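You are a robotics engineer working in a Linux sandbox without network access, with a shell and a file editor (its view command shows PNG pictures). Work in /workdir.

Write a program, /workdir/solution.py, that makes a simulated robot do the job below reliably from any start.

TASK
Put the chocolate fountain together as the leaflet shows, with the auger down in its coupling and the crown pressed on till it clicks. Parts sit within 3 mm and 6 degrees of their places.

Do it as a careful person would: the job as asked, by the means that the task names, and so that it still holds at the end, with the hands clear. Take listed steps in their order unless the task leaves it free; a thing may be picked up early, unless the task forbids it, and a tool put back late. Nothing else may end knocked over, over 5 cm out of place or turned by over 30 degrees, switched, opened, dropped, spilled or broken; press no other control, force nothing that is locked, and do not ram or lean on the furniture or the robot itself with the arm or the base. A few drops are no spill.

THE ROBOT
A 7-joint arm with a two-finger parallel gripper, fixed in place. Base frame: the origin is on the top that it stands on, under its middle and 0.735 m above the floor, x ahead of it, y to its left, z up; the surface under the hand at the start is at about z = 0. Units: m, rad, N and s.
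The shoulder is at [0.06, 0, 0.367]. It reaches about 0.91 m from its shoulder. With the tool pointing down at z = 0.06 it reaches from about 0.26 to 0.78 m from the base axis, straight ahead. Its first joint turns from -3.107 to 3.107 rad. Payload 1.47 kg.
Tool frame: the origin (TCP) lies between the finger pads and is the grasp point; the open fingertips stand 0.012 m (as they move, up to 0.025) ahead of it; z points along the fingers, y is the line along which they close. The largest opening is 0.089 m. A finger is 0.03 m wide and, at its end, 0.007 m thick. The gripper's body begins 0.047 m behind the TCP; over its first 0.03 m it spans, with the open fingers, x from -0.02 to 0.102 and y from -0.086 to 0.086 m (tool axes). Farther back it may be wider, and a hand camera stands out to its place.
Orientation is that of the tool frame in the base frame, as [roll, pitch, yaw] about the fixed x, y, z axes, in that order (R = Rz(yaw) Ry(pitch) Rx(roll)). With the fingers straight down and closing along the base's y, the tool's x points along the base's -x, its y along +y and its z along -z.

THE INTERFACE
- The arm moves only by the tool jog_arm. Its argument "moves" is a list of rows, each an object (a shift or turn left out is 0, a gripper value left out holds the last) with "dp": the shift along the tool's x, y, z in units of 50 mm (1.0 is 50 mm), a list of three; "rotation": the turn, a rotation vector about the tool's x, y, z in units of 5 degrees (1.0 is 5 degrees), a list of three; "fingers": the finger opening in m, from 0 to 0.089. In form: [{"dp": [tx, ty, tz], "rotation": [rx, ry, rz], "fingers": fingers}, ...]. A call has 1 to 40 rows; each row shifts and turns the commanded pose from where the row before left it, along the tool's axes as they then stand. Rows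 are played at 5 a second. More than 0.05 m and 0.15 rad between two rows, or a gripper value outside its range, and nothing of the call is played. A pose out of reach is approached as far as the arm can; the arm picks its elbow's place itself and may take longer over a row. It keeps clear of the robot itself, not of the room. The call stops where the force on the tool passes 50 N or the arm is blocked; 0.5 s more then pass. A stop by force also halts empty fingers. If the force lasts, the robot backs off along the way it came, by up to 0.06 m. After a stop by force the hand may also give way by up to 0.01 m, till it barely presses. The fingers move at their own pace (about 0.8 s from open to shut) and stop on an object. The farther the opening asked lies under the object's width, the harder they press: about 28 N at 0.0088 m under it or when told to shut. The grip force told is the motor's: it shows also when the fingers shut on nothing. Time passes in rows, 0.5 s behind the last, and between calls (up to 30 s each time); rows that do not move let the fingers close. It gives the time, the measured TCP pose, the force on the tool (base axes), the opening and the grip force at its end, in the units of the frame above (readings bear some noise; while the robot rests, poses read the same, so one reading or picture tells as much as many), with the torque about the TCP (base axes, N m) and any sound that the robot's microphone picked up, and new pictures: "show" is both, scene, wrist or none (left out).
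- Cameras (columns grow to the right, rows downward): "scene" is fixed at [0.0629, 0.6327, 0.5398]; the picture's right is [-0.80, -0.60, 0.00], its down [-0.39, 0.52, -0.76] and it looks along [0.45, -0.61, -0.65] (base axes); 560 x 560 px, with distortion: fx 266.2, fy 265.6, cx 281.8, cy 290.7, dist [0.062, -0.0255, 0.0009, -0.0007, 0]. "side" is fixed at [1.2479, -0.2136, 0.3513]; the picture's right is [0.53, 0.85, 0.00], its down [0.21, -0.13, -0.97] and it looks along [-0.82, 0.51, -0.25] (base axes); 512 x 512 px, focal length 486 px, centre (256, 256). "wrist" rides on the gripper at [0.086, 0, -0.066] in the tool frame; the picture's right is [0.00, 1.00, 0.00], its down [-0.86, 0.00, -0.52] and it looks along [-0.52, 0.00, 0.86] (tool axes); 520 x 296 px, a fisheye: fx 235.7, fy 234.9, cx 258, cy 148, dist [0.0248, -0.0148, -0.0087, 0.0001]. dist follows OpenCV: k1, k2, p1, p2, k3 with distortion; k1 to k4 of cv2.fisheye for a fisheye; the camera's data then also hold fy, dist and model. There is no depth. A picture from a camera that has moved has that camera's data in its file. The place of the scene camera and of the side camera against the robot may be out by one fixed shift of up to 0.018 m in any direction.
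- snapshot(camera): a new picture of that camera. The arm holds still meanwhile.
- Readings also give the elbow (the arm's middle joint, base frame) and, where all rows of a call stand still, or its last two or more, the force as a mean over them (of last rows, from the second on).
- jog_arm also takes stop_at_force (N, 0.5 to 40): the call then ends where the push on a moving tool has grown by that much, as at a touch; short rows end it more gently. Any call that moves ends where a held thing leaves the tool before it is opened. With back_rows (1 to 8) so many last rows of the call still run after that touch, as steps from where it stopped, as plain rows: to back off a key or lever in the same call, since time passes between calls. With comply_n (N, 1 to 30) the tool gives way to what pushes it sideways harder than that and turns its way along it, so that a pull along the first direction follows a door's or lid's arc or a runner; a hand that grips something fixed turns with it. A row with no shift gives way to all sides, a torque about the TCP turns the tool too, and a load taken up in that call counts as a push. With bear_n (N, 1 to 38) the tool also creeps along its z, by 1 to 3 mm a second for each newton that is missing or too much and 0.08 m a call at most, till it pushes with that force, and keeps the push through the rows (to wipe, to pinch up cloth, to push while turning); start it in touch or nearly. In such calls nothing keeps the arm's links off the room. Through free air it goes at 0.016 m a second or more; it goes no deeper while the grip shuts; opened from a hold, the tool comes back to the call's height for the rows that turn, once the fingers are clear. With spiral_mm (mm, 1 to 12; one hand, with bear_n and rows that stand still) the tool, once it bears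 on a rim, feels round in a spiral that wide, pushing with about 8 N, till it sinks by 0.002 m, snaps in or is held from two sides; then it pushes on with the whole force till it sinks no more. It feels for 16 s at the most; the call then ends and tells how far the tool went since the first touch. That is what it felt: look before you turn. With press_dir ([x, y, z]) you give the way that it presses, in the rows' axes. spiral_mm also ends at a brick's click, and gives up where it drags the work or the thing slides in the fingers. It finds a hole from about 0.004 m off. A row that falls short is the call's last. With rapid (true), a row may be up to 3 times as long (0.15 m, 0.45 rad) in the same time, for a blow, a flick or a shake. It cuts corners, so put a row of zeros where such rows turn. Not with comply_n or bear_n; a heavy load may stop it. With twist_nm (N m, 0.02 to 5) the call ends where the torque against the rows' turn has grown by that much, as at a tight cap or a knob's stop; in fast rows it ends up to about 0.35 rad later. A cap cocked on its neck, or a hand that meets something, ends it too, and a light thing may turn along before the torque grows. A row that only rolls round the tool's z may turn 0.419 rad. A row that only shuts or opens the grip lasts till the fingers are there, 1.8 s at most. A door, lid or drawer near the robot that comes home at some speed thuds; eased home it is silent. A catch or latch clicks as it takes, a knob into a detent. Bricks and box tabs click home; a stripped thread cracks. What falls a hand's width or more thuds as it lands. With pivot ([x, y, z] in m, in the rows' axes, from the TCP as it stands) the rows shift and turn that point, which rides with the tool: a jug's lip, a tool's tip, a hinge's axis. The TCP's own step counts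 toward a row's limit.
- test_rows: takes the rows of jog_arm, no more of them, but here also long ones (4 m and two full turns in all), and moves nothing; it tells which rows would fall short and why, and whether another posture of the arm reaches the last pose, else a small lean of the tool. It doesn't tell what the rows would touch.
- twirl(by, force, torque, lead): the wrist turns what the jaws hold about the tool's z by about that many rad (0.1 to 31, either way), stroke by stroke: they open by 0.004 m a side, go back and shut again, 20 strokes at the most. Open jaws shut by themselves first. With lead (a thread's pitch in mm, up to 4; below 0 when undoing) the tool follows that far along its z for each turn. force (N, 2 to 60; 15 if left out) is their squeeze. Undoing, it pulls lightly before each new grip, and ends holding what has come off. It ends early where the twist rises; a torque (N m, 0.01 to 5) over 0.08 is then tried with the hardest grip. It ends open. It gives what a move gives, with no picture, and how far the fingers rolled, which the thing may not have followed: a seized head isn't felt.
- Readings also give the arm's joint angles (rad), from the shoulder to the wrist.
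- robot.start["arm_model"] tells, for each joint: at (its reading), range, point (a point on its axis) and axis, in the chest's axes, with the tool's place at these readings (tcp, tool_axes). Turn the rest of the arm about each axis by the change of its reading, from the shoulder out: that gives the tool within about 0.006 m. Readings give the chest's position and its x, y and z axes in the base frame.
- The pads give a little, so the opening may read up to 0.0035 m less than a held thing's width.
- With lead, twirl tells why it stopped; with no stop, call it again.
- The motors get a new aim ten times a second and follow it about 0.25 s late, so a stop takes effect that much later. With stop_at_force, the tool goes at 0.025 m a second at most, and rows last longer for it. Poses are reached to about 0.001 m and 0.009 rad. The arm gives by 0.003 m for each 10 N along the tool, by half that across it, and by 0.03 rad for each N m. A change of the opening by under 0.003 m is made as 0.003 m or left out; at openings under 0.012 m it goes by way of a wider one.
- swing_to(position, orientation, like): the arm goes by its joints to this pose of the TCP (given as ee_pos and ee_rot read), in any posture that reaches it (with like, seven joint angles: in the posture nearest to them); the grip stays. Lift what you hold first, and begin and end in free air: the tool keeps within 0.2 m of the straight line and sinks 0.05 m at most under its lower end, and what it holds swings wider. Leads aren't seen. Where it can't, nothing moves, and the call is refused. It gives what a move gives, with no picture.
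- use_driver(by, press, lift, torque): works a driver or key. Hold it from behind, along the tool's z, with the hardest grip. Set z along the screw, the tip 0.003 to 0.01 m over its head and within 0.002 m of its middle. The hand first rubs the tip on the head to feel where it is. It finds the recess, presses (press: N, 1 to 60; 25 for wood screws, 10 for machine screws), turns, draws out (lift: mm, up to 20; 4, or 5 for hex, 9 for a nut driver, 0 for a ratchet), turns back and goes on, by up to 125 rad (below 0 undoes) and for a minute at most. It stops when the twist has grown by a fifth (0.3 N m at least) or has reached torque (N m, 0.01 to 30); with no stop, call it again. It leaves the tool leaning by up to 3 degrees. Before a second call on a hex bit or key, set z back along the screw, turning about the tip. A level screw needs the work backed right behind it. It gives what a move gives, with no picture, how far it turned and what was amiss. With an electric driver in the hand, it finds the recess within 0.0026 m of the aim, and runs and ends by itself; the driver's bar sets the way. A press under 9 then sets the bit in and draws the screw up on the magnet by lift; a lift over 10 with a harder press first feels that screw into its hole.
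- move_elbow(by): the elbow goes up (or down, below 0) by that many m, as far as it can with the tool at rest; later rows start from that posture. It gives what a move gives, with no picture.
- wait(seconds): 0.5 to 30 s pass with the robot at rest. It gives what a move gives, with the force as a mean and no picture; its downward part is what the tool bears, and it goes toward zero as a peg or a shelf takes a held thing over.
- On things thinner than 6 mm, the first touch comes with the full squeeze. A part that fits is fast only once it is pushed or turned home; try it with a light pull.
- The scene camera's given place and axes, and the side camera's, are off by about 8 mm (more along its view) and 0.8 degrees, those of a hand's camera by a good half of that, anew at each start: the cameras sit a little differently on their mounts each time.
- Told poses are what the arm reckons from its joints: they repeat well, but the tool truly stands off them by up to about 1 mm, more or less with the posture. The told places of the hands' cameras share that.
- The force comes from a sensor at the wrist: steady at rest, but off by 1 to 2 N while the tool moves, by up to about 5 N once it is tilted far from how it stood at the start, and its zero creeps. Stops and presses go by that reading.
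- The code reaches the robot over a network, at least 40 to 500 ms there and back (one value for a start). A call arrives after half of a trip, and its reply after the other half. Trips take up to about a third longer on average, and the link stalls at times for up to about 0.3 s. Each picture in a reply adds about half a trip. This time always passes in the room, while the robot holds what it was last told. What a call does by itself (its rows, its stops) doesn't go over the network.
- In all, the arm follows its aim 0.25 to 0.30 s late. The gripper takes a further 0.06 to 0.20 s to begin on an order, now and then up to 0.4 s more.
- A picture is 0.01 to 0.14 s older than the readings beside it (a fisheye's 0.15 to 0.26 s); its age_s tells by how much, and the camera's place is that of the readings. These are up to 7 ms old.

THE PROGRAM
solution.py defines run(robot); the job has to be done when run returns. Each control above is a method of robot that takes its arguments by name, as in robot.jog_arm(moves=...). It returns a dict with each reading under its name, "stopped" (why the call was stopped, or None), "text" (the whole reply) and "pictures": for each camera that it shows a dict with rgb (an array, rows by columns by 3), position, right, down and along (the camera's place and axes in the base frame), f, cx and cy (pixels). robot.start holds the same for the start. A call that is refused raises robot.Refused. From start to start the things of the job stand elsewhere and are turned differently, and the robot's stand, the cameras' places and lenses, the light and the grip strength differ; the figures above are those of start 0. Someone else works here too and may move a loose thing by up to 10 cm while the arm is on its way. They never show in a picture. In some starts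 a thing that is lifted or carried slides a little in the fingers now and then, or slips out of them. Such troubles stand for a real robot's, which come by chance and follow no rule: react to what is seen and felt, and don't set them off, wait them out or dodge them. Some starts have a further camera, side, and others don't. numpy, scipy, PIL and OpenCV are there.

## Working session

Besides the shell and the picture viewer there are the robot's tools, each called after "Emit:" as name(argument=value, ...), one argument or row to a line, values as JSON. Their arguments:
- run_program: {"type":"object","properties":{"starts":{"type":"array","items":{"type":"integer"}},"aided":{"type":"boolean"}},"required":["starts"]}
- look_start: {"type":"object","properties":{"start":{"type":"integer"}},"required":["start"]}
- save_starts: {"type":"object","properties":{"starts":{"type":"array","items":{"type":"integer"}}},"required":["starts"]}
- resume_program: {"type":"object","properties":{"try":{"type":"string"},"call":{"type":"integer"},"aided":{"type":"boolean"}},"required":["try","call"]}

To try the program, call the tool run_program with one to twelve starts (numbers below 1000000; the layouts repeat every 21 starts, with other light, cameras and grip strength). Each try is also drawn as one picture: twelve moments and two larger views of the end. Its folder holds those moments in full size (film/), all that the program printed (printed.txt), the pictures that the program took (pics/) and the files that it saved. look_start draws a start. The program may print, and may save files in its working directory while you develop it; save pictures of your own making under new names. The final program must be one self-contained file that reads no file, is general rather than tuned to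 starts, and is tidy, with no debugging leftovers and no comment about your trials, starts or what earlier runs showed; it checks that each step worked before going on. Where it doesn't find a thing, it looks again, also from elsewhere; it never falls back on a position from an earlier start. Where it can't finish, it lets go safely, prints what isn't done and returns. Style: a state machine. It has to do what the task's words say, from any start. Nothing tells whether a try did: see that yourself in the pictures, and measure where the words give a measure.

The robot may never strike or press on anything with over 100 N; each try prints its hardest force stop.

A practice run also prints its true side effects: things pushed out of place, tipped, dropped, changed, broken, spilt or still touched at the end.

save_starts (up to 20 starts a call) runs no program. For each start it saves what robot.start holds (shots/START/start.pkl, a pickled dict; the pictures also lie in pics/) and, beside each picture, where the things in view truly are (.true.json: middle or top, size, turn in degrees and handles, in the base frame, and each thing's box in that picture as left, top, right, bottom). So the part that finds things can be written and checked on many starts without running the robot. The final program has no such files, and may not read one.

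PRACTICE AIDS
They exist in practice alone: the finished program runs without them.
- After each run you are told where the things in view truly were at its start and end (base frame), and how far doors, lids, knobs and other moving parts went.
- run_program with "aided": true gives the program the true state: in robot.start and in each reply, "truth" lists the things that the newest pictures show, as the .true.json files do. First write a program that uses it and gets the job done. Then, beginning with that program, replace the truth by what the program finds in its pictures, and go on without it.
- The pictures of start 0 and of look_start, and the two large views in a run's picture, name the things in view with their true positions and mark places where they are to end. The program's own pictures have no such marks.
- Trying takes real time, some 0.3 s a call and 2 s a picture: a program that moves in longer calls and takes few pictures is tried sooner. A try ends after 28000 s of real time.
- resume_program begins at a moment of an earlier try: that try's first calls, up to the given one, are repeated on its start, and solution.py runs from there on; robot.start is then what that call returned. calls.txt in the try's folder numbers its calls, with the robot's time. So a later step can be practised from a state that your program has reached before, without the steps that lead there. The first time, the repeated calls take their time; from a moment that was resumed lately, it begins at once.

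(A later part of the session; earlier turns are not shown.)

Emit:
run_program(
  starts=[56,57,58,59,60,61],
  aided=true,
)

```text
start 56: the program ran to its end; ended at 879 s after 366 calls; force stops 0; side effects: none; picture: runs/021_start56/film.png
truly, at the start (base frame, m): chocolate fountain base middle [0.495, 0.198, 0.05], turned -135.0 degrees; fountain basin middle [0.771, 0.416, 0.023], turned -135.0 degrees; drive coupling middle [0.633, 0.463, 0.017], turned -28.0 degrees; auger middle [0.646, 0.325, 0.071], turned -135.0 degrees; fountain tower middle [0.703, 0.269, 0.084], turned -135.0 degrees; lump sieve middle [0.271, 0.032, 0.017], turned -135.0 degrees; large tier middle [0.412, 0.006, 0.019], turned -135.0 degrees; medium tier middle [0.313, -0.108, 0.019], turned -135.0 degrees; small tier middle [0.341, 0.112, 0.019], turned -135.0 degrees; fountain crown middle [0.197, -0.039, 0.019], turned -135.0 degrees; tier tray middle [0.323, -0.012, 0.006], turned -135.0 degrees
truly, at the end (base frame, m): chocolate fountain base middle [0.495, 0.198, 0.05], turned -135.0 degrees; fountain basin middle [0.495, 0.198, 0.094], turned 165.0 degrees; drive coupling middle [0.494, 0.197, 0.102], turned -45.0 degrees; auger middle [0.486, 0.186, 0.169], turned -135.0 degrees; fountain tower middle [0.509, 0.216, 0.161], turned -138.0 degrees; lump sieve middle [0.271, 0.032, 0.017], turned -135.0 degrees; large tier middle [0.412, 0.006, 0.019], turned -135.0 degrees; medium tier middle [0.313, -0.108, 0.019], turned -135.0 degrees; small tier middle [0.341, 0.112, 0.019], turned -135.0 degrees; fountain crown middle [0.197, -0.039, 0.019], turned -135.0 degrees; tier tray middle [0.323, -0.012, 0.006], turned -135.0 degrees
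truly, parts that move: kitchen tap lever turns from 0 (shut) to 40 (open) degrees: -0 at the start, -0 to -0 on the way, -0 at the end; kitchen tap spout turns from 0 (shut) to 60 (open) degrees: 0 at the start, 0 to 0 on the way, 0 at the end
carry, tower: a swing was stopped: DROPPED
search, tower: it is not to be seen
search, tower: it is not to be seen
search, tower: it is not to be seen
STOP fitted 3

start 57: the program ran to its end; ended at 405 s after 257 calls; force stops 0; side effects: none; picture: runs/021_start57/film.png
truly, at the start (base frame, m): chocolate fountain base middle [0.49, -0.21, 0.05], turned -180.0 degrees; fountain basin middle [0.812, -0.257, 0.023], turned 180.0 degrees; drive coupling middle [0.688, -0.174, 0.017], turned -158.0 degrees; auger middle [0.66, -0.232, 0.071], turned 180.0 degrees; fountain tower middle [0.66, -0.312, 0.084], turned 180.0 degrees; lump sieve middle [0.214, -0.169, 0.017], turned 180.0 degrees; large tier middle [0.295, -0.287, 0.019], turned 180.0 degrees; medium tier middle [0.145, -0.297, 0.019], turned -180.0 degrees; small tier middle [0.32, -0.162, 0.019], turned -180.0 degrees; fountain crown middle [0.112, -0.167, 0.019], turned -180.0 degrees; chocolate fountain leaflet middle [0.518, -0.493, 0.133], turned -179.0 degrees; tier tray middle [0.22, -0.237, 0.006], turned -180.0 degrees; kitchen tap lever middle [0.523, -0.725, 0.247], turned to -0.0 degrees (shut 0.0, open 40.0)
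truly, at the end (base frame, m): chocolate fountain base middle [0.487, -0.209, 0.05], turned -179.0 degrees; fountain basin middle [0.487, -0.208, 0.094], turned 76.0 degrees; drive coupling middle [0.487, -0.209, 0.1], turned 180.0 degrees; auger middle [0.487, -0.209, 0.168], turned 179.0 degrees; fountain tower middle [0.487, -0.208, 0.159], turned 67.0 degrees; lump sieve middle [0.214, -0.169, 0.017], turned 180.0 degrees; large tier middle [0.295, -0.287, 0.019], turned 180.0 degrees; medium tier middle [0.145, -0.297, 0.019], turned -180.0 degrees; small tier middle [0.32, -0.162, 0.019], turned -180.0 degrees; fountain crown middle [0.112, -0.167, 0.019], turned -180.0 degrees; chocolate fountain leaflet middle [0.518, -0.495, 0.133], turned -179.0 degrees; tier tray middle [0.22, -0.237, 0.006], turned -180.0 degrees; basin tray middle [0.76, -0.237, 0.008], turned 180.0 degrees
truly, parts that move: kitchen tap lever turns from 0 (shut) to 40 (open) degrees: -0 at the start, -0 to -0 on the way, -0 at the end; kitchen tap spout turns from 0 (shut) to 60 (open) degrees: 0 at the start, 0 to 0 on the way, 0 at the end
lift, auger: it slid in the fingers
carry, tower: a swing was stopped: DROPPED
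STOP fitted 4

start 58: the program ran to its end; ended at 540 s after 245 calls; force stops 0; side effects: none; picture: runs/021_start58/film.png
truly, at the start (base frame, m): chocolate fountain base middle [0.509, -0.141, 0.05], turned -45.0 degrees; fountain basin middle [0.293, 0.132, 0.023], turned -44.0 degrees; drive coupling middle [0.31, -0.055, 0.017], turned 136.0 degrees; auger middle [0.384, 0.008, 0.071], turned -44.0 degrees; fountain tower middle [0.44, 0.065, 0.084], turned -44.0 degrees; lump sieve middle [0.675, -0.366, 0.017], turned -45.0 degrees; large tier middle [0.701, -0.225, 0.019], turned -45.0 degrees; medium tier middle [0.815, -0.324, 0.019], turned -45.0 degrees; small tier middle [0.595, -0.296, 0.019], turned -45.0 degrees; fountain crown middle [0.738, -0.426, 0.019], turned -48.0 degrees
truly, at the end (base frame, m): chocolate fountain base middle [0.509, -0.141, 0.05], turned -45.0 degrees; fountain basin middle [0.509, -0.142, 0.094], turned -119.0 degrees; drive coupling middle [0.509, -0.141, 0.1], turned 45.0 degrees; auger middle [0.509, -0.142, 0.168], turned -45.0 degrees; fountain tower middle [0.513, 0.084, 0.029], turned 37.0 degrees; lump sieve middle [0.675, -0.366, 0.017], turned -45.0 degrees; large tier middle [0.701, -0.225, 0.019], turned -45.0 degrees; medium tier middle [0.815, -0.324, 0.019], turned -45.0 degrees; small tier middle [0.595, -0.296, 0.019], turned -45.0 degrees; fountain crown middle [0.738, -0.426, 0.019], turned -48.0 degrees; basin tray middle [0.316, 0.081, 0.008], turned -44.0 degrees; chocolate fountain leaflet middle [0.657, 0.095, 0.133], turned -44.0 degrees
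truly, parts that move: kitchen tap lever turns from 0 (shut) to 40 (open) degrees: -0 at the start, -0 to -0 on the way, -0 at the end; kitchen tap spout turns from 0 (shut) to 60 (open) degrees: 0 at the start, 0 to 0 on the way, 0 at the end
carry, tower: a swing was stopped: DROPPED
grasp, tower: the arm has no posture for it
grasp, tower: the arm has no posture for it
grasp, tower: the arm has no posture for it
STOP fitted 3

start 59: the program ran to its end; ended at 372 s after 233 calls; force stops 0; side effects: none; picture: runs/021_start59/film.png
truly, at the start (base frame, m): chocolate fountain base middle [0.46, 0.26, 0.05], turned 0.0 degrees; fountain basin middle [0.117, 0.307, 0.023], turned -1.0 degrees; drive coupling middle [0.268, 0.182, 0.017], turned 106.0 degrees; auger middle [0.269, 0.28, 0.071], turned -1.0 degrees; fountain tower middle [0.27, 0.36, 0.084], turned -1.0 degrees; lump sieve middle [0.738, 0.211, 0.017], turned 2.0 degrees; large tier middle [0.652, 0.325, 0.019], turned 2.0 degrees; medium tier middle [0.801, 0.342, 0.019], turned 2.0 degrees; small tier middle [0.632, 0.2, 0.019], turned 2.0 degrees; fountain crown middle [0.828, 0.23, 0.019], turned -97.0 degrees; chocolate fountain leaflet middle [0.418, 0.528, 0.133], turned 1.0 degrees; basin tray middle [0.169, 0.286, 0.008], turned -1.0 degrees
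truly, at the end (base frame, m): chocolate fountain base middle [0.46, 0.26, 0.05], turned 0.0 degrees; fountain basin middle [0.46, 0.26, 0.094], turned -91.0 degrees; drive coupling middle [0.46, 0.26, 0.1], turned 90.0 degrees; auger middle [0.46, 0.26, 0.168], turned -90.0 degrees; fountain tower middle [0.46, 0.261, 0.159], turned -100.0 degrees; lump sieve middle [0.738, 0.211, 0.017], turned 2.0 degrees; large tier middle [0.652, 0.325, 0.019], turned 2.0 degrees; medium tier middle [0.801, 0.342, 0.019], turned 2.0 degrees; small tier middle [0.632, 0.2, 0.019], turned 2.0 degrees; fountain crown middle [0.828, 0.23, 0.019], turned -97.0 degrees; chocolate fountain leaflet middle [0.418, 0.529, 0.133], turned 0.0 degrees; tier tray middle [0.729, 0.279, 0.006], turned 2.0 degrees; basin tray middle [0.169, 0.286, 0.008], turned -1.0 degrees
truly, parts that move: kitchen tap lever turns from 0 (shut) to 40 (open) degrees: -0 at the start, -0 to -0 on the way, -0 at the end; kitchen tap spout turns from 0 (shut) to 60 (open) degrees: 0 at the start, 0 to 0 on the way, 0 at the end
carry, tower: a swing was stopped: DROPPED
STOP fitted 4

start 60: the program ran to its end; ended at 446 s after 220 calls; force stops 0; side effects: none; picture: runs/021_start60/film.png
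truly, at the start (base frame, m): chocolate fountain base middle [0.49, -0.21, 0.05], turned -180.0 degrees; fountain basin middle [0.834, -0.244, 0.023], turned -177.0 degrees; drive coupling middle [0.714, -0.235, 0.017], turned -82.0 degrees; auger middle [0.681, -0.226, 0.071], turned -177.0 degrees; fountain tower middle [0.684, -0.306, 0.084], turned -177.0 degrees; lump sieve middle [0.214, -0.169, 0.017], turned 180.0 degrees; large tier middle [0.295, -0.287, 0.019], turned 180.0 degrees; medium tier middle [0.145, -0.297, 0.019], turned -180.0 degrees; small tier middle [0.32, -0.162, 0.019], turned -180.0 degrees; fountain crown middle [0.112, -0.167, 0.019], turned -180.0 degrees
truly, at the end (base frame, m): chocolate fountain base middle [0.49, -0.21, 0.05], turned 180.0 degrees; fountain basin middle [0.49, -0.21, 0.094], turned 63.0 degrees; drive coupling middle [0.49, -0.21, 0.1], turned -90.0 degrees; auger middle [0.49, -0.209, 0.168], turned 180.0 degrees; fountain tower middle [0.54, -0.039, 0.022], turned 169.0 degrees; lump sieve middle [0.214, -0.169, 0.017], turned 180.0 degrees; large tier middle [0.295, -0.287, 0.019], turned 180.0 degrees; medium tier middle [0.145, -0.297, 0.019], turned -180.0 degrees; small tier middle [0.32, -0.162, 0.019], turned -180.0 degrees; fountain crown middle [0.112, -0.167, 0.019], turned -180.0 degrees; basin tray middle [0.78, -0.226, 0.008], turned -177.0 degrees; chocolate fountain leaflet middle [0.513, -0.493, 0.133], turned 175.0 degrees; tier tray middle [0.22, -0.237, 0.006], turned -180.0 degrees
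truly, parts that move: kitchen tap lever turns from 0 (shut) to 40 (open) degrees: -0 at the start, -0 to -0 on the way, -0 at the end; kitchen tap spout turns from 0 (shut) to 60 (open) degrees: 0 at the start, 0 to 0 on the way, 0 at the end
carry, tower: a swing was stopped: DROPPED
grasp, tower: the arm has no posture for it
grasp, tower: the arm has no posture for it
grasp, tower: the arm has no posture for it
STOP fitted 3

start 61: the program ran to its end; ended at 716 s after 354 calls; force stops 0; side effects: fountain tower is still touched; picture: runs/021_start61/film.png
truly, at the start (base frame, m): chocolate fountain base middle [0.509, -0.141, 0.05], turned -45.0 degrees; fountain basin middle [0.315, 0.119, 0.023], turned -45.0 degrees; drive coupling middle [0.301, -0.047, 0.017], turned 171.0 degrees; auger middle [0.404, -0.006, 0.071], turned -45.0 degrees; fountain tower middle [0.461, 0.051, 0.084], turned -45.0 degrees; lump sieve middle [0.669, -0.367, 0.017], turned -46.0 degrees; large tier middle [0.697, -0.227, 0.019], turned -46.0 degrees; medium tier middle [0.809, -0.328, 0.019], turned -46.0 degrees; small tier middle [0.59, -0.296, 0.019], turned -46.0 degrees; fountain crown middle [0.738, -0.442, 0.019], turned -46.0 degrees
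truly, at the end (base frame, m): chocolate fountain base middle [0.509, -0.142, 0.05], turned -45.0 degrees; fountain basin middle [0.509, -0.142, 0.094], turned -121.0 degrees; drive coupling middle [0.509, -0.141, 0.1], turned 135.0 degrees; auger middle [0.495, -0.214, 0.122], turned -8.0 degrees; fountain tower middle [0.508, -0.14, 0.325], turned 5.0 degrees; lump sieve middle [0.669, -0.367, 0.017], turned -46.0 degrees; large tier middle [0.697, -0.227, 0.019], turned -46.0 degrees; medium tier middle [0.809, -0.328, 0.019], turned -46.0 degrees; small tier middle [0.59, -0.296, 0.019], turned -46.0 degrees; fountain crown middle [0.738, -0.442, 0.019], turned -46.0 degrees; chocolate fountain leaflet middle [0.691, 0.077, 0.133], turned -42.0 degrees
truly, parts that move: kitchen tap lever turns from 0 (shut) to 40 (open) degrees: -0 at the start, -0 to -0 on the way, -0 at the end; kitchen tap spout turns from 0 (shut) to 60 (open) degrees: 0 at the start, 0 to 0 on the way, 0 at the end
carry, tower: a swing was stopped: DROPPED
seat, tower: it does not go down to its seat
seat, tower: it does not go down to its seat
seat, tower: it does not go down to its seat
STOP fitted 3
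```

```bash
cd /workdir && wc -l src/*.py && cat src/00_head.py src/10_parts.py
```

```text
   72 src/00_head.py
  193 src/10_parts.py
  375 src/15_vision.py
  347 src/20_arm.py
  687 src/30_job.py
 1674 total
"""Puts the chocolate fountain together in the order of its leaflet.

Everything is found with the wrist camera, whose true place on the hand is first worked out from
several views of the table. Each part is a round body whose circles are fitted to the pictures:
on its tray, in the fingers and on the fountain. `Job` is the state machine that does the work.
"""
from collections import Counter
from dataclasses import dataclass, field, replace

import cv2
import numpy as np
from scipy.optimize import least_squares
from scipy.spatial.transform import Rotation

UP = np.array([0.0, 0.0, 1.0])


class Trouble(Exception):
    """A step did not work; the state machine decides how to go on."""


class NoWay(Trouble):
    """The arm cannot get there that way; nothing has been touched."""


def turn(vector):
    return Rotation.from_rotvec(vector).as_matrix()


def turn_vector(matrix):
    return Rotation.from_matrix(matrix).as_rotvec()


def tipping(start, end):
    """The shortest turn from one direction to another."""
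    axis = np.cross(start, end)
    return turn(axis * angle_between(start, end) / (np.linalg.norm(axis) + 1e-12))


def angle_between(a, b):
    return np.arctan2(np.linalg.norm(np.cross(a, b)), a @ b)


def level(angle):
    return np.array([np.cos(angle), np.sin(angle), 0.0])


def bearing(vector):
    return np.arctan2(vector[1], vector[0])


def wrap(angle, period=2 * np.pi):
    return (angle + period / 2) % period - period / 2


def around(count):
    return np.arange(count) * 2 * np.pi / count


def at_height(place, z):
    return np.array([place[0], place[1], z])


def flat_distance(a, b):
    return float(np.hypot(a[0] - b[0], a[1] - b[1]))


def tool_axes(heading, lean):
    """Tool axes with the camera toward `heading` and the fingers leaning that way by `lean`."""
    x = np.cos(lean) * level(heading) + np.sin(lean) * UP
    z = np.sin(lean) * level(heading) - np.cos(lean) * UP
    return np.column_stack([x, np.cross(z, x), z])


# ---------------------------------------------------------------- the fountain's parts

# A circle shows as a step in colour. A thin rim shows as two steps from near by and as a ridge from afar.
STEP, NEAR_STEP, FAR_RIDGE = range(3)
NEAR_BY = 0.135


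@dataclass(eq=False)
class Shape:
    """A round body, in radii and heights over its foot.

    outlines: lines along its surface; rings: (radius, height, kind) of circles that show in a picture;
    paint: (colour, sign, radius, height) of circles that have a colour (sign 1) or lack it (sign -1),
    the body's own colour first; flanks: (radius, from, to) of the cylinders that show when it lies.
    """
    outlines: list
    rings: list
    paint: tuple = ()
    flanks: tuple = ()

    def __post_init__(self):
        self.radius, self.height = np.vstack(self.outlines).max(0)
        self.skins = [np.vstack([np.linspace(a, b, 2 + int(abs(b[1] - a[1]) / 0.004)) for a, b in zip(line, line[1:])])
                      for line in self.outlines]
        arcs = [arc(r, z, around(36 + int(500 * r)), kind) for r, z, kind in self.rings]
        self.marks, self.ring_of = np.vstack(arcs), np.repeat(np.arange(len(arcs)), [len(marks) for marks in arcs])
        self.points = self.marks[:, :3]


def arc(radius, z, angles, kind=STEP):
    """Marks on a circle. A mark is a point on an edge, the edge's tangent there and its kind."""
    return np.array([(*(radius * level(angle) + z * UP), *level(angle + np.pi / 2), kind) for angle in angles])


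def rim(inner, outer, z):
    return [(inner, z, NEAR_STEP), (outer, z, NEAR_STEP), ((inner + outer) / 2, z, FAR_RIDGE)]


def dome(bore, radius, height, colour):
    """A tier or the sieve: a collar on a skirt."""
    collar, neck = bore + 0.0045, height - 0.01
    outline = [(bore, neck), (bore, height), (collar, height), (collar, neck),
               (0.4 * collar + 0.6 * radius, 0.6 * neck), (radius, 0)]
    return Shape([outline], [(bore, height, STEP), (bore, neck, NEAR_STEP), (collar, height, STEP), (radius, 0, STEP)],
                 ((colour, 1, radius - 0.008, 0.4 * neck), ("pale" if colour == "steel" else colour, -1, radius + 0.007, 0),
                  ("dark", 1, 0.6 * bore, height)))


@dataclass
class Part:
    """A part, how it is held and where it goes.

    width, opening: the grip's width and that of the fingers as they come; depth: how far under the top
    the pads reach; leans: the tool's leans in degrees, best first; entry, seat: the foot's height on the
    fountain where it can first touch and where it ends; square: whether it sits on a square.
    """
    name: str
    shape: Shape
    width: float
    opening: float
    depth: float
    leans: tuple
    entry: float
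    seat: float
    square: bool = False


BASE = Shape(
    [[(0, 0.099), (0.004, 0.099), (0.004, 0.086), (0.0073, 0.086), (0.0073, 0.075), (0.058, 0.075), (0.075, 0.006),
      (0.075, 0)]],
    [(0.0073, 0.086, STEP), (0.058, 0.075, STEP), (0.075, 0.003, STEP)],
    (("maroon", 1, 0.02, 0.075), ("maroon", 1, 0.05, 0.075), ("maroon", -1, 0.1, 0.03)))
SHAFT_PAINT = (("grey", 1, 0.003, 0.09),)
BASIN = Part("basin", Shape(
    [[(0.0076, 0), (0.0076, 0.011), (0.0115, 0.011), (0.0115, 0.003), (0.0262, 0.003), (0.0262, 0.0135),
      (0.029, 0.0135), (0.029, 0.003), (0.06, 0.003), (0.081, 0.027), (0.081, 0.038), (0.083, 0.038),
      (0.083, 0.026), (0.061, 0)]],
    [(0.0076, 0.011, STEP), *rim(0.0262, 0.029, 0.0135), *rim(0.0809, 0.083, 0.038)],
    (("steel", 1, 0.045, 0.003), ("steel", 1, 0.07, 0.015), ("pale", -1, 0.092, 0.035))),
    0.058, 0.072, 0.033, (30, 15, 0, 40, 46), 0.1, 0.075)
COUPLING = Part("drive coupling", Shape(
    [[(0, 0.026), (0.009, 0.026), (0.009, 0)]],
    [(0.0092, 0.026, STEP), (0.009, 0, STEP)],
    (("red", 1, 0.0065, 0.026), ("red", 1, 0.006, 0.013), ("red", -1, 0.02, 0.015)),
    ((0.009, 0, 0.026),)),
    0.018, 0.027, 0.017, (30, 15, 45, 0, 55, 63, -15), 0.099, 0.087, square=True)
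AUGER = Part("auger", Shape(
    [[(0, 0.133), (0.0065, 0.133), (0.0065, 0.117), (0.011, 0.117), (0.011, 0.014), (0.004, 0.012), (0.004, 0)]],
    [(0.0064, 0.133, STEP)],
    (("cream", 1, 0.004, 0.133), ("steel", 1, 0.005, 0.08), ("steel", 1, 0.005, 0.03), ("pale", -1, 0.02, 0.03),
     ("cream", -1, 0.014, 0.133)),
    ((0.0045, 0, 0.012), (0.0105, 0.014, 0.117), (0.0065, 0.119, 0.133))),
    0.013, 0.04, 0.015, (30, 15, 0, 40), 0.113, 0.101, square=True)
TOWER = Part("tower", Shape(
    [[(0.0123, 0.12), (0.0123, 0.16), (0.0164, 0.16), (0.0164, 0.125), (0.019, 0.122), (0.019, 0.089),
      (0.0217, 0.086), (0.0217, 0.053), (0.0244, 0.05), (0.0244, 0)]],
    [(0.0123, 0.16, STEP), (0.0164, 0.16, STEP)],
    (("steel", 1, 0.014, 0.16), ("dark", 1, 0.007, 0.16)),
    ((0.0244, 0, 0.05), (0.0217, 0.053, 0.086), (0.019, 0.089, 0.122), (0.0164, 0.125, 0.16))),
    0.033, 0.05, 0.03, (30, 15, 0, 40), 0.235, 0.079)
SIEVE = Part("lump sieve", dome(0.0249, 0.0449, 0.025, "black"), 0.058, 0.071, 0.009, (63, 66), 0.23, 0.079)
LARGE = Part("large tier", dome(0.0222, 0.0619, 0.03, "steel"), 0.053, 0.067, 0.009, (45, 55, 62), 0.23, 0.112)
MEDIUM = Part("medium tier", dome(0.0195, 0.0499, 0.03, "steel"), 0.048, 0.062, 0.009, (40, 30, 55, 15), 0.23, 0.148)
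SMALL = Part("small tier", dome(0.017, 0.039, 0.03, "steel"), 0.043, 0.057, 0.009, (35, 20, 50, 0), 0.23, 0.184)
CROWN = Part("crown", Shape(
    [[(0.0122, 0.012), (0.0122, 0.0135), (0.0263, 0.021), (0.0263, 0.029), (0.028, 0.029), (0.028, 0.019),
      (0.0205, 0.012), (0.0205, 0)]],
    [(0.0122, 0.0135, STEP), *rim(0.0263, 0.028, 0.029)],
    (("steel", 1, 0.018, 0.018), ("dark", 1, 0.007, 0.0135), ("pale", -1, 0.035, 0.025))),
    0.056, 0.069, 0.011, (30, 15, 45, 0, 55, -15), 0.241, 0.231)
LEAFLET_ORDER = [BASIN, COUPLING, AUGER, TOWER, SIEVE, LARGE, MEDIUM, SMALL, CROWN]
TRAY_FLOOR, TRAY_RIM, SOCKET_TOP = 0.004, 0.012, 0.018


def fountain_shape(count):
    """The base with the first `count` parts on it."""
    layers = [(BASE, 0.0)] + [(part.shape, part.seat) for part in LEAFLET_ORDER[:count]]
    return Shape([[(r, z + foot) for r, z in line] for shape, foot in layers for line in shape.outlines],
                 [(r, z + foot, kind) for shape, foot in layers for r, z, kind in shape.rings],
                 () if count else BASE.paint)


FOUNTAINS = [fountain_shape(count) for count in range(len(LEAFLET_ORDER) + 1)]


@dataclass
class Body:
    """A shape at a place; askew if it does not stand level. A fit to a picture tells how well it matched, from 0 to 1."""
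    shape: Shape
    foot: np.ndarray
    up: np.ndarray = field(default_factory=UP.copy)
    match: float = 0.0
    askew: bool = False

    @property
    def frame(self):
        return tipping(UP, self.up)

    @property
    def top(self):
        return self.foot + self.shape.height * self.up

    @property
    def centre(self):
        return (self.foot + self.top) / 2

    @property
    def tilt(self):
        return angle_between(self.up, UP)

    @property
    def lowest(self):
        """The height of its lowest point."""
        return self.foot[2] + (np.vstack(self.shape.outlines) @ [-np.sin(self.tilt), self.up[2]]).min()

    def placed(self, points):
        return self.foot + points @ self.frame.T

    def marks(self, eye):
        """The marks of the edges that face an eye, in the body's axes."""
        shape, eye = self.shape, (eye - self.foot) @ self.frame
        near = np.linalg.norm(shape.points[:, 2:] * UP - eye, axis=1) < NEAR_BY
        marks = [shape.marks[(shape.marks[:, 6] != np.where(near, FAR_RIDGE, NEAR_STEP)) & (shape.points[:, 2] < eye[2])]]
        for radius, low, high in shape.flanks if self.askew else ():
            angles = bearing(eye) + np.linspace(-1, 1, 7) * np.arccos(min(1.0, radius / np.hypot(eye[0], eye[1])))
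            marks += [arc(radius, z, angles[1:-1]) for z in (low, high)]
            marks += [(*(radius * level(angle) + z * UP), *UP, STEP)
                      for angle in angles[[0, -1]] for z in np.arange(low + 0.002, high, 0.003)]
        return np.vstack(marks)

    def posts(self):
        """Upright cylinders (x, y, radius, foot, top) that cover the body."""
        radius, side = self.shape.radius, np.hypot(*self.up[:2])
        spine = np.linspace(self.foot, self.top, 1 + int(side * self.shape.height / 0.012))
        if len(spine) == 1:
            return [(*self.foot[:2], radius, self.foot[2] - side * radius, self.top[2] + side * radius)]
        return [(x, y, radius, 0.0, z + side * radius) for x, y, z in spine]

    def hides(self, eye, points):
        """Which of the points this body hides from an eye that is over them."""
        frame = self.frame
        eye, points = (eye - self.foot) @ frame, (points - self.foot) @ frame
        hidden = np.zeros(len(points), bool)
        for skin in self.shape.skins:
            rise = skin[:, 1] - points[:, 2:]
            share = rise / np.maximum(eye[2] - points[:, 2:], 1e-6)
            ray = points[:, None, :2] + share[..., None] * (eye - points)[:, None, :2]
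            outside = np.linalg.norm(ray, axis=2) > skin[:, 0]
            between = (rise > 0.001) & (share < 1)
            hidden |= ((outside[:, 1:] != outside[:, :-1]) & between[:, 1:] & between[:, :-1]).any(1)
        return hidden
```

```bash
cd /workdir && cat src/15_vision.py
```

```text
# ---------------------------------------------------------------- seeing

# Middle and spread of each colour in log(red / green), log(blue / green) and log(green).
COLOURS = {"maroon": ((0.68, -0.38, 3.6), (0.17, 0.17, 0.8)), "red": ((1.2, -0.17, 3.5), (0.35, 0.3, 1.0)),
           "cream": ((0.09, -0.23, 5.1), (0.14, 0.16, 0.6)), "black": ((-0.05, -0.12, 2.8), (0.25, 0.25, 0.9)),
           "steel": ((0.1, -0.18, 4.6), (0.16, 0.2, 1.0)), "teal": ((-0.52, -0.14, 4.1), (0.22, 0.22, 1.0)),
           "dark": ((-0.12, -0.08, 2.3), (0.4, 0.3, 1.0)), "grey": ((0.1, -0.15, 4.0), (0.2, 0.25, 3.0)),
           "pale": ((0.04, -0.09, 5.0), (0.17, 0.2, 1.0))}
GOOD_MATCH, CLEAR_MATCH, SURE_MATCH, MATCH_NOISE = 0.3, 0.42, 0.5, 0.08
# How far a fit may shift a body along x, y and z (m) and tilt it two ways (rad).
STANDING, ASKEW = (0.005, 0.005, 1e-6, 1e-6, 1e-6), (0.004, 0.004, 0.004, 0.08, 0.08)
# How far the camera's shift (m), its turn and the joints' readings (rad) may be off.
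MOUNT_DOUBTS = np.array([0.005, 0.005, 0.012] + [0.01] * 3 + [0.003] * 7)


class View:
    """A picture of the wrist camera and the place from which it was taken."""

    def __init__(self, picture, arm, mount, tint):
        self.image = cv2.GaussianBlur(picture["rgb"].astype(np.float32), (0, 0), 0.7) * np.float32(tint)
        self.told_eye = np.array(picture["position"])
        self.told_frame = Rotation.from_matrix(np.column_stack([picture[k] for k in ("right", "down", "along")]))
        self.focal, self.middle = np.array([picture["f"], picture["fy"]]), np.array([picture["cx"], picture["cy"]])
        self.lens = np.r_[picture["dist"][::-1], 1.0]
        self.place, self.axes, self.gap = arm.place, arm.axes, arm.gap
        self.joint_axes = arm.chain.forward(arm.joints)[3][0]
        self.remount(mount)

    def remount(self, mount):
        """Corrects the told place by a shift and a turn in the camera's axes, and by an error in each joint."""
        slant = turn(mount[6:] @ self.joint_axes)
        self.eye = self.place + slant @ (self.told_eye + self.told_frame.apply(mount[:3]) - self.place)
        self.frame = slant @ self.told_frame.as_matrix() @ turn(mount[3:6])

    def balance(self):
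        """Takes out most of the light's colour cast, going by the teal trays, and returns the gains for that."""
        redness, blueness, brightness = np.moveaxis(shades(cv2.GaussianBlur(self.image, (0, 0), 1.3)), -1, 0)
        tray = (redness < -0.15) & (brightness > 3.2)
        if tray.mean() < 0.01:
            return np.ones(3)
        teal = COLOURS["teal"][0]
        gains = np.exp(0.7 * np.array([teal[0] - np.median(redness[tray]), 0, teal[1] - np.median(blueness[tray])]))
        self.image *= gains
        return gains

    def project(self, points):
        ray = (points - self.eye) @ self.frame
        off_axis = np.hypot(ray[..., 0], ray[..., 1]) + 1e-12
        angle = np.minimum(np.arctan2(off_axis, ray[..., 2]), 1.25)
        return ray[..., :2] * (angle * np.polyval(self.lens, angle ** 2) / off_axis)[..., None] * self.focal + self.middle

    def sample(self, pixels):
        return cv2.remap(self.image, pixels.astype(np.float32), None, cv2.INTER_CUBIC, borderMode=cv2.BORDER_REPLICATE)

    def pixel_size(self, point):
        return np.linalg.norm(point - self.eye) / self.focal[0]

    def shows(self, points, others=()):
        """Which points lie in the picture and behind neither the fingers nor the other bodies."""
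        off = np.abs(self.project(points) - self.middle)
        seen = (np.hypot(off[..., 0], off[..., 1]) < 240) & (off[..., 1] < self.middle[1] - 5)
        eye, points_in_tool = (self.eye - self.place) @ self.axes, (points - self.place) @ self.axes
        for x in (-0.017, 0.0, 0.017):
            share = (eye[0] - x) / np.maximum(eye[0] - points_in_tool[..., 0], 1e-6)
            crossing = eye + share[..., None] * (points_in_tool - eye)
            back, out = fingertip(self.gap) + 0.002 - crossing[..., 2], np.abs(crossing[..., 1]) - self.gap / 2
            thickness = 0.012 + 0.3 * back + 0.05 * (back > 0.04)
            seen &= ~((share < 1) & (back > 0) & (out > -0.0015) & (out < thickness))
        for body in others:
            seen &= ~body.hides(self.eye, points.reshape(-1, 3)).reshape(seen.shape)
        return seen

    def flatten(self, middle, count, pitch):
        """A level square around a point, as seen from above: its colours, and where it shows."""
        steps = np.arange(-count, count + 1) * pitch
        points = middle + np.stack([*np.meshgrid(steps, steps), np.zeros((len(steps),) * 2)], -1)
        return self.sample(self.project(points)), self.shows(points)


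def shades(colours):
    red, green, blue = np.moveaxis(np.log(np.maximum(colours, 0) + 5), -1, 0)
    return np.stack([red - green, blue - green, green], -1)


def likeness(colours, name):
    middle, spread = COLOURS[name]
    return np.exp(-0.5 * (((shades(colours) - middle) / spread) ** 2).sum(-1))


def grain(across, along, colours):
    """The way of an edge as a doubled angle, of size 1 at a clear edge, from two slopes of the colours."""
    slope = across + 1j * along
    return (slope ** 2).sum(-1) / ((np.abs(slope) ** 2).sum(-1) + (2.0 + 0.03 * colours.mean(-1)) ** 2)


def grain_of(colours):
    return grain(*np.gradient(colours, axis=(1, 0)), colours)


def candidates(view, shape, middle, reach, most=4):
    """The places near `middle` at which an upright shape agrees best with the picture."""
    pitch = max(view.pixel_size(middle + shape.height * UP), reach / 200)
    count = int(reach / pitch) + 1
    body = Body(shape, middle)
    in_sight = ~body.hides(view.eye, body.placed(shape.points))
    rings = [(r, z) for number, (r, z, kind) in enumerate(shape.rings)
             if kind != NEAR_STEP and in_sight[shape.ring_of == number].mean() > 0.3]
    terms = [(None, 2 / len(rings), r, z) for r, z in rings] + list(shape.paint)
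    score = np.zeros((2 * count + 1,) * 2)
    for colour, weight, radius, z in terms:
        margin = int(radius / pitch) + 2
        colours, seen = view.flatten(middle + z * UP, count + margin, pitch)
        sign = (likeness(colours, colour) if colour else grain_of(colours)) * seen
        for angle in around(32):
            column, row = margin + np.round(level(angle)[:2] * radius / pitch).astype(int)
            patch = sign[row:row + len(score), column:column + len(score)]
            score += weight / 32 * (patch if colour else (patch * np.exp(-2j * angle)).real)
    rows, columns = np.nonzero(score == cv2.dilate(score, np.ones((9, 9))))
    best = np.argsort(-score[rows, columns])[:most]
    return [middle + pitch * np.array([columns[k] - count, rows[k] - count, 0]) for k in best]


def edge_offsets(view, pixels, normals, kinds, window):
    """How far along each normal the likeliest edge lies, in pixels, and how clear it is."""
    steps = np.arange(-window - 1.75, window + 1.76, 0.25)
    colours = view.sample(pixels[:, None] + steps[:, None] * normals[:, None])
    grey = colours.mean(2)
    strength = np.where(kinds[:, None] == FAR_RIDGE, (2 * grey[:, 6:-6] - grey[:, 12:] - grey[:, :-12]) / 2,
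                        np.linalg.norm(colours[:, 8:-4] - colours[:, 4:-8], axis=2))
    inner, steps = strength[:, 1:-1], steps[7:-7]
    peaks = inner * ((inner >= strength[:, 2:]) & (inner > strength[:, :-2]))
    best = np.argmax(peaks * np.exp(-(steps / window) ** 2), axis=1)
    peak = np.maximum(peaks[np.arange(len(best)), best], 0)
    return steps[best], peak ** 2 / (peak ** 2 + (3.0 + 0.04 * grey.mean(1)) ** 2)


def play_of(body):
    return np.array(ASKEW if body.askew else STANDING)


def fit(view, guess, play=None, others=(), window=3.0, start=(0, 0, 0)):
    """Shifts and tilts a body, within its play, till its marks lie on the picture's edges."""
    shape, frame, play = guess.shape, guess.frame, play_of(guess) if play is None else np.array(play)
    pivot, marks = guess.top, guess.marks(view.eye)

    def moved(change, points):
        return pivot + change[:3] + (guess.foot + points @ frame.T - pivot) @ turn(frame[:, :2] @ change[3:]).T

    change, body = np.r_[start, 0.0, 0.0], guess
    for reach in (window, (window + 1.5) / 2, 1.5, 1.0, None):
        foot, above = moved(change, np.array([0 * UP, UP]))
        body = Body(shape, foot, above - foot, askew=guess.askew)
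        seen = marks[view.shows(moved(change, marks[:, :3]), [body, *others])]
        if len(seen) < 14:
            return body
        points, kinds = seen[:, :3], seen[:, 6]
        pixels = view.project(moved(change, points))
        tangents = view.project(moved(change, points + 1e-4 * seen[:, 3:6])) - pixels
        tangents /= np.linalg.norm(tangents, axis=1, keepdims=True)
        normals = tangents[:, ::-1] * [1, -1]
        offsets, clear = edge_offsets(view, pixels, normals, kinds, reach or 1.5)
        if reach is None:
            body.match = float(np.mean(clear * np.exp(-(offsets / 0.8) ** 2)))
            return body
        slopes = np.column_stack([((view.project(moved(change + 1e-5 * unit, points)) - pixels) * normals).sum(1) / 1e-5
                                  for unit in np.eye(5)]) * play
        step = np.zeros(5)
        for _ in range(4):
            weights = clear / (1 + ((offsets - slopes @ step) / (0.4 * reach)) ** 2)
            step = np.linalg.solve(slopes.T @ (weights[:, None] * slopes) + np.eye(5),
                                   slopes.T @ (weights * offsets) - change / play)
        change = change + step * play


def best_of(bodies):
    return max(bodies, key=lambda body: body.match)


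def refit(view, guess, others=()):
    """The best of the fits that begin at a body's place and a little way around it."""
    starts = [0 * UP] + [0.004 * level(angle) for angle in around(6)]
    return best_of(fit(view, guess, others=others, start=start + z * UP)
                   for start in starts for z in ((-0.006, 0, 0.006) if guess.askew else (0,)))


def painted(view, body, paint=None):
    """How well the colours on and around a body are those of its shape (or of `paint`), from 0 to 1.

    From near by, on the fountain and when it is askew, only the body's own colour counts.
    """
    agreement, plain = 1.0, body.foot[2] > 0.05 or body.askew or np.linalg.norm(body.top - view.eye) < 0.19
    for colour, sign, radius, z in paint or body.shape.paint[:1 if plain else None]:
        points = body.placed(np.array([radius * level(angle) + z * UP for angle in around(24)]))
        seen = view.shows(points)
        like = likeness(view.sample(view.project(points)[None])[0], colour)[seen]
        share = (like if sign > 0 else 1 - like).sum() / max(seen.sum(), 8)
        agreement *= min(1.0, share / (0.33 if sign > 0 else 0.6)) ** 2
    return agreement


def in_line(view, point, others):
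    """Whether a point lies on one line of sight with the top of another body, which may look the same."""
    sights = [other.top - view.eye for other in others]
    return any(angle_between(point - view.eye, sight) * np.linalg.norm(sight) < 0.012 for sight in sights)


def steep(view, point, others=()):
    """Whether the picture shows a point by itself, and from high enough to measure it."""
    return (view.shows(point[None], others)[0] and not in_line(view, point, others)
            and angle_between(view.eye - point, UP) < np.radians(55))


def spot(view, shape, middle, reach, others=(), most=3, may_lean=False):
    """The standing shape that matches one picture best near `middle`."""
    bodies = [fit(view, Body(shape, foot), others=others) for foot in candidates(view, shape, middle, reach, most)]
    if may_lean:
        bodies = [leaning(view, body) for body in bodies]
    for body in bodies:
        body.match *= np.exp(-may_lean * flat_distance(body.foot, middle) / 0.05)
        body.match *= painted(view, body) * (shape in FOUNTAINS or not in_line(view, body.top, others))
    return best_of(bodies)


def leaning(view, auger):
    """The auger with its head kept and its lean measured, from where its pale flights end over the tray."""
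    length, radius, steps = 0.118, 0.0117, np.arange(-0.25, 0.251, 0.006)
    ups = auger.up + np.stack([*np.meshgrid(steps, steps), np.zeros((len(steps),) * 2)], -1).reshape(-1, 3)
    ups /= np.linalg.norm(ups, axis=1, keepdims=True)
    ends = auger.top - length * ups
    facing = np.cross(ups, np.cross(view.eye - ends, ups))
    off_axis = np.linalg.norm(facing, axis=1)
    facing /= off_axis[:, None] + 1e-9
    arc = np.radians(np.arange(-75, 76, 15))[:, None]
    ways = np.cos(arc) * facing[:, None] + np.sin(arc) * np.cross(ups, facing)[:, None]
    inside, outside, spine = (likeness(view.sample(view.project(points)), "steel") ** 0.25 for points in (
        ends[:, None] + (radius - 0.0015) * ways, ends[:, None] + (radius + 0.0015) * ways,
        auger.top - np.linspace(0.03, length, 6)[:, None] * ups[:, None] + 0.006 * facing[:, None]))
    seen = view.shows(ends[:, None] + radius * ways)
    scores = ((inside - outside) * seen).sum(1) / np.maximum(seen.sum(1), 6) * spine.min(1)
    scores *= np.minimum(1, off_axis / 0.025)
    up = ups[scores.argmax()]
    if scores.max() < 0.25 or angle_between(up, auger.up) < np.radians(1.7):
        return auger
    return Body(auger.shape, auger.top - auger.shape.height * up, up, auger.match)


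def find(views, shape, middle, reach, taken=()):
    """The upright shape on which the pictures agree, off the places that are taken, or None."""
    best = None
    for view in views:
        for foot in candidates(view, shape, middle, reach, 8):
            body = fit(view, Body(shape, foot))
            if not steep(view, body.top, taken) or body.match * painted(view, body) < GOOD_MATCH or any(
                    flat_distance(body.foot, other.foot) < max(shape.radius, other.shape.radius) for other in taken):
                continue
            fits = [(other, fit(other, body)) for other in views if steep(other, body.top, taken)]
            scores = [again.match * painted(other, again) * (flat_distance(again.foot, body.foot) < 0.006)
                      for other, again in fits]
            agreed = Body(shape, np.median([again.foot for _, again in fits], 0), match=sum(scores) / (len(fits) + 0.5))
            if len(fits) > 1 and agreed.match > GOOD_MATCH and (best is None or agreed.match > best.match):
                best = agreed
    return best


def askew_candidates(views, shape, middle, reach, heights):
    """For each tilt, the place near `middle` at which a shape agrees best with the pictures' edges.

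    Its lowest point lies between the two heights. A long part that does not stand on the table lies flat there.
    """
    pitch, size = np.array([0.003, 0.003, 0.006]), np.hypot(shape.radius, shape.height / 2)
    corner = at_height(middle - reach, heights[0])
    cells = np.ceil(np.array([2 * reach, 2 * reach, heights[1] - heights[0]]) / pitch).astype(int)
    margin = (size / pitch).astype(int) + 2
    grid = corner + pitch * (np.moveaxis(np.indices(cells + 2 * margin), 0, -1) - margin * [1, 1, 0])
    volumes = []
    for view in views:
        edges, pixels = grain_of(view.image), view.project(grid).reshape(len(grid), -1, 2).astype(np.float32)
        blur = 0.0018 / view.pixel_size(at_height(middle, np.mean(heights)))
        volumes.append([cv2.remap(cv2.GaussianBlur(layer, (0, 0), blur), pixels, None, cv2.INTER_LINEAR)
                        .reshape(grid.shape[:3]) for layer in (edges.real, edges.imag)])
    tilts = (0, 75) if not shape.flanks else (70, 105) if heights[0] < 0.05 else (0, 105)
    for tilt in np.arange(*np.radians(tilts), 0.2):
        for heading in around(1 + int(2 * np.pi * np.sin(tilt) / min(0.3, 0.011 / size))):
            body = Body(shape, at_height(middle, 0), np.cos(tilt) * UP + np.sin(tilt) * level(heading), askew=True)
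            body.foot += at_height(middle - body.centre, np.mean(heights) - body.lowest)
            origin, score = at_height(middle, np.mean(heights)), np.zeros(cells, np.float32)
            for view, (real, imaginary) in zip(views, volumes):
                marks = body.marks(view.eye)
                marks = marks[~body.hides(view.eye, body.placed(marks[:, :3]))][::1 + len(marks) // 70]
                points = body.placed(marks[:, :3])
                tangents = view.project(body.placed(marks[:, :3] + 1e-4 * marks[:, 3:6])) - view.project(points)
                ways = -np.exp(2j * np.arctan2(tangents[:, 1], tangents[:, 0])) / max(len(marks), 30) / len(views)
                for way, cell in zip(ways.tolist(), np.round((points - origin) / pitch).astype(int) + margin * [1, 1, 0]):
                    box = tuple(map(slice, cell, cell + cells))
                    score += way.real * real[box] + way.imag * imaginary[box]
            cell = np.unravel_index(score.argmax(), cells)
            body.foot, body.match = body.foot - origin + corner + pitch * cell, score[cell]
            yield body


def settle(views, body):
    """Fits a body with all its play to several pictures in turn, and keeps it from sinking into the table."""
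    body = Body(body.shape, body.foot, body.up, askew=True)
    for window in (4, 2):
        for view in views:
            body = fit(view, body, window=window)
            body.foot = body.foot - min(0.0, body.lowest) * UP
    body.match = np.mean([fit(view, body, play_of(body) / 8, window=1.5).match * painted(view, body) for view in views])
    return body


def find_askew(views, shape, middle, reach, heights, taken):
    """The pose in which a shape that lies or leans near `middle` matches best, off the places that are taken."""
    guesses = sorted(askew_candidates(views, shape, middle, reach, heights), key=lambda body: -body.match)
    bodies = [settle(views, body) for body in guesses[:30]]
    for body in bodies:
        body.match *= all(np.linalg.norm(body.top - other.top) > 0.015 for other in taken)
    return best_of(bodies)


def find_leaflet(view, base):
    """A point on the foot edge of the leaflet that stands by the base and the way to its back, or None."""
    count, pitch = 110, 0.004
    colours, seen = view.flatten(at_height(base, 0), count, pitch)
    paper = likeness(colours, "pale") > 0.3
    depths, widths = np.arange(10, 95), np.arange(-40, 41)
    best = 0.68, None
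    for angle in around(240):
        spots = depths[:, None, None] * level(angle)[:2] + widths[:, None] * level(angle + np.pi / 2)[:2]
        columns, rows = np.moveaxis(np.round(spots).astype(int) + count, -1, 0)
        share = (paper & seen)[rows, columns].sum(1) / np.maximum(seen[rows, columns].sum(1), 25)
        steps = np.correlate(share, np.r_[-np.ones(12), np.ones(12)] / 12, "valid")
        if steps.max() > best[0]:
            best = steps.max(), (at_height(base, 0) + depths[steps.argmax() + 11] * pitch * level(angle), level(angle))
    return best[1]


def square_turn(view, middle, radius, colour=None):
    """The turn of a square, from the ways of the edges (of one colour, if given) around a point."""
    count = max(20, int(radius / view.pixel_size(middle)))
    colours, seen = view.flatten(middle, count, radius / count)
    layers = cv2.GaussianBlur(likeness(colours, colour), (0, 0), 2)[..., None] if colour else colours
    slope = np.gradient(layers, axis=1) + 1j * np.gradient(layers, axis=0)
    within = (np.hypot(*np.mgrid[-count:count + 1, -count:count + 1]) < count) & seen
    weights, ways = np.abs(slope[within]).ravel() ** 2, np.exp(4j * np.angle(slope[within])).ravel()
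    way = np.angle(weights @ ways)
    for _ in range(3):
        way = np.angle((weights * np.exp(np.cos(np.angle(ways) - way))) @ ways)
    return way / 4


def calibrate(sightings, mount):
    """Finds how the camera sits and where the things stand, from (view, name, body) sightings from several places."""
    names = sorted({name for _, name, _ in sightings})
    places = [np.median([body.top[:2] for _, other, body in sightings if other == name], 0) for name in names]
    pixels = [view.project(body.top) for view, _, body in sightings]
    doubts = [np.hypot(0.3, 0.0004 / view.pixel_size(body.top)) for view, _, body in sightings]
    size = len(mount)

    def errors(x):
        for view in {view for view, _, _ in sightings}:
            view.remount(x[:size])
        tops = dict(zip(names, x[size:].reshape(-1, 2)))
        return np.concatenate([(view.project(np.r_[tops[name], body.top[2]]) - pixel) / doubt
                               for (view, name, body), pixel, doubt in zip(sightings, pixels, doubts)]
                              + [x[:size] / MOUNT_DOUBTS])

    x = np.r_[mount, np.ravel(places)]
    for scale in (10.0, 1.5):
        x = least_squares(errors, x, loss="cauchy", f_scale=scale, x_scale=0.001).x
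    return x[:size], dict(zip(names, x[size:].reshape(-1, 2)))
```

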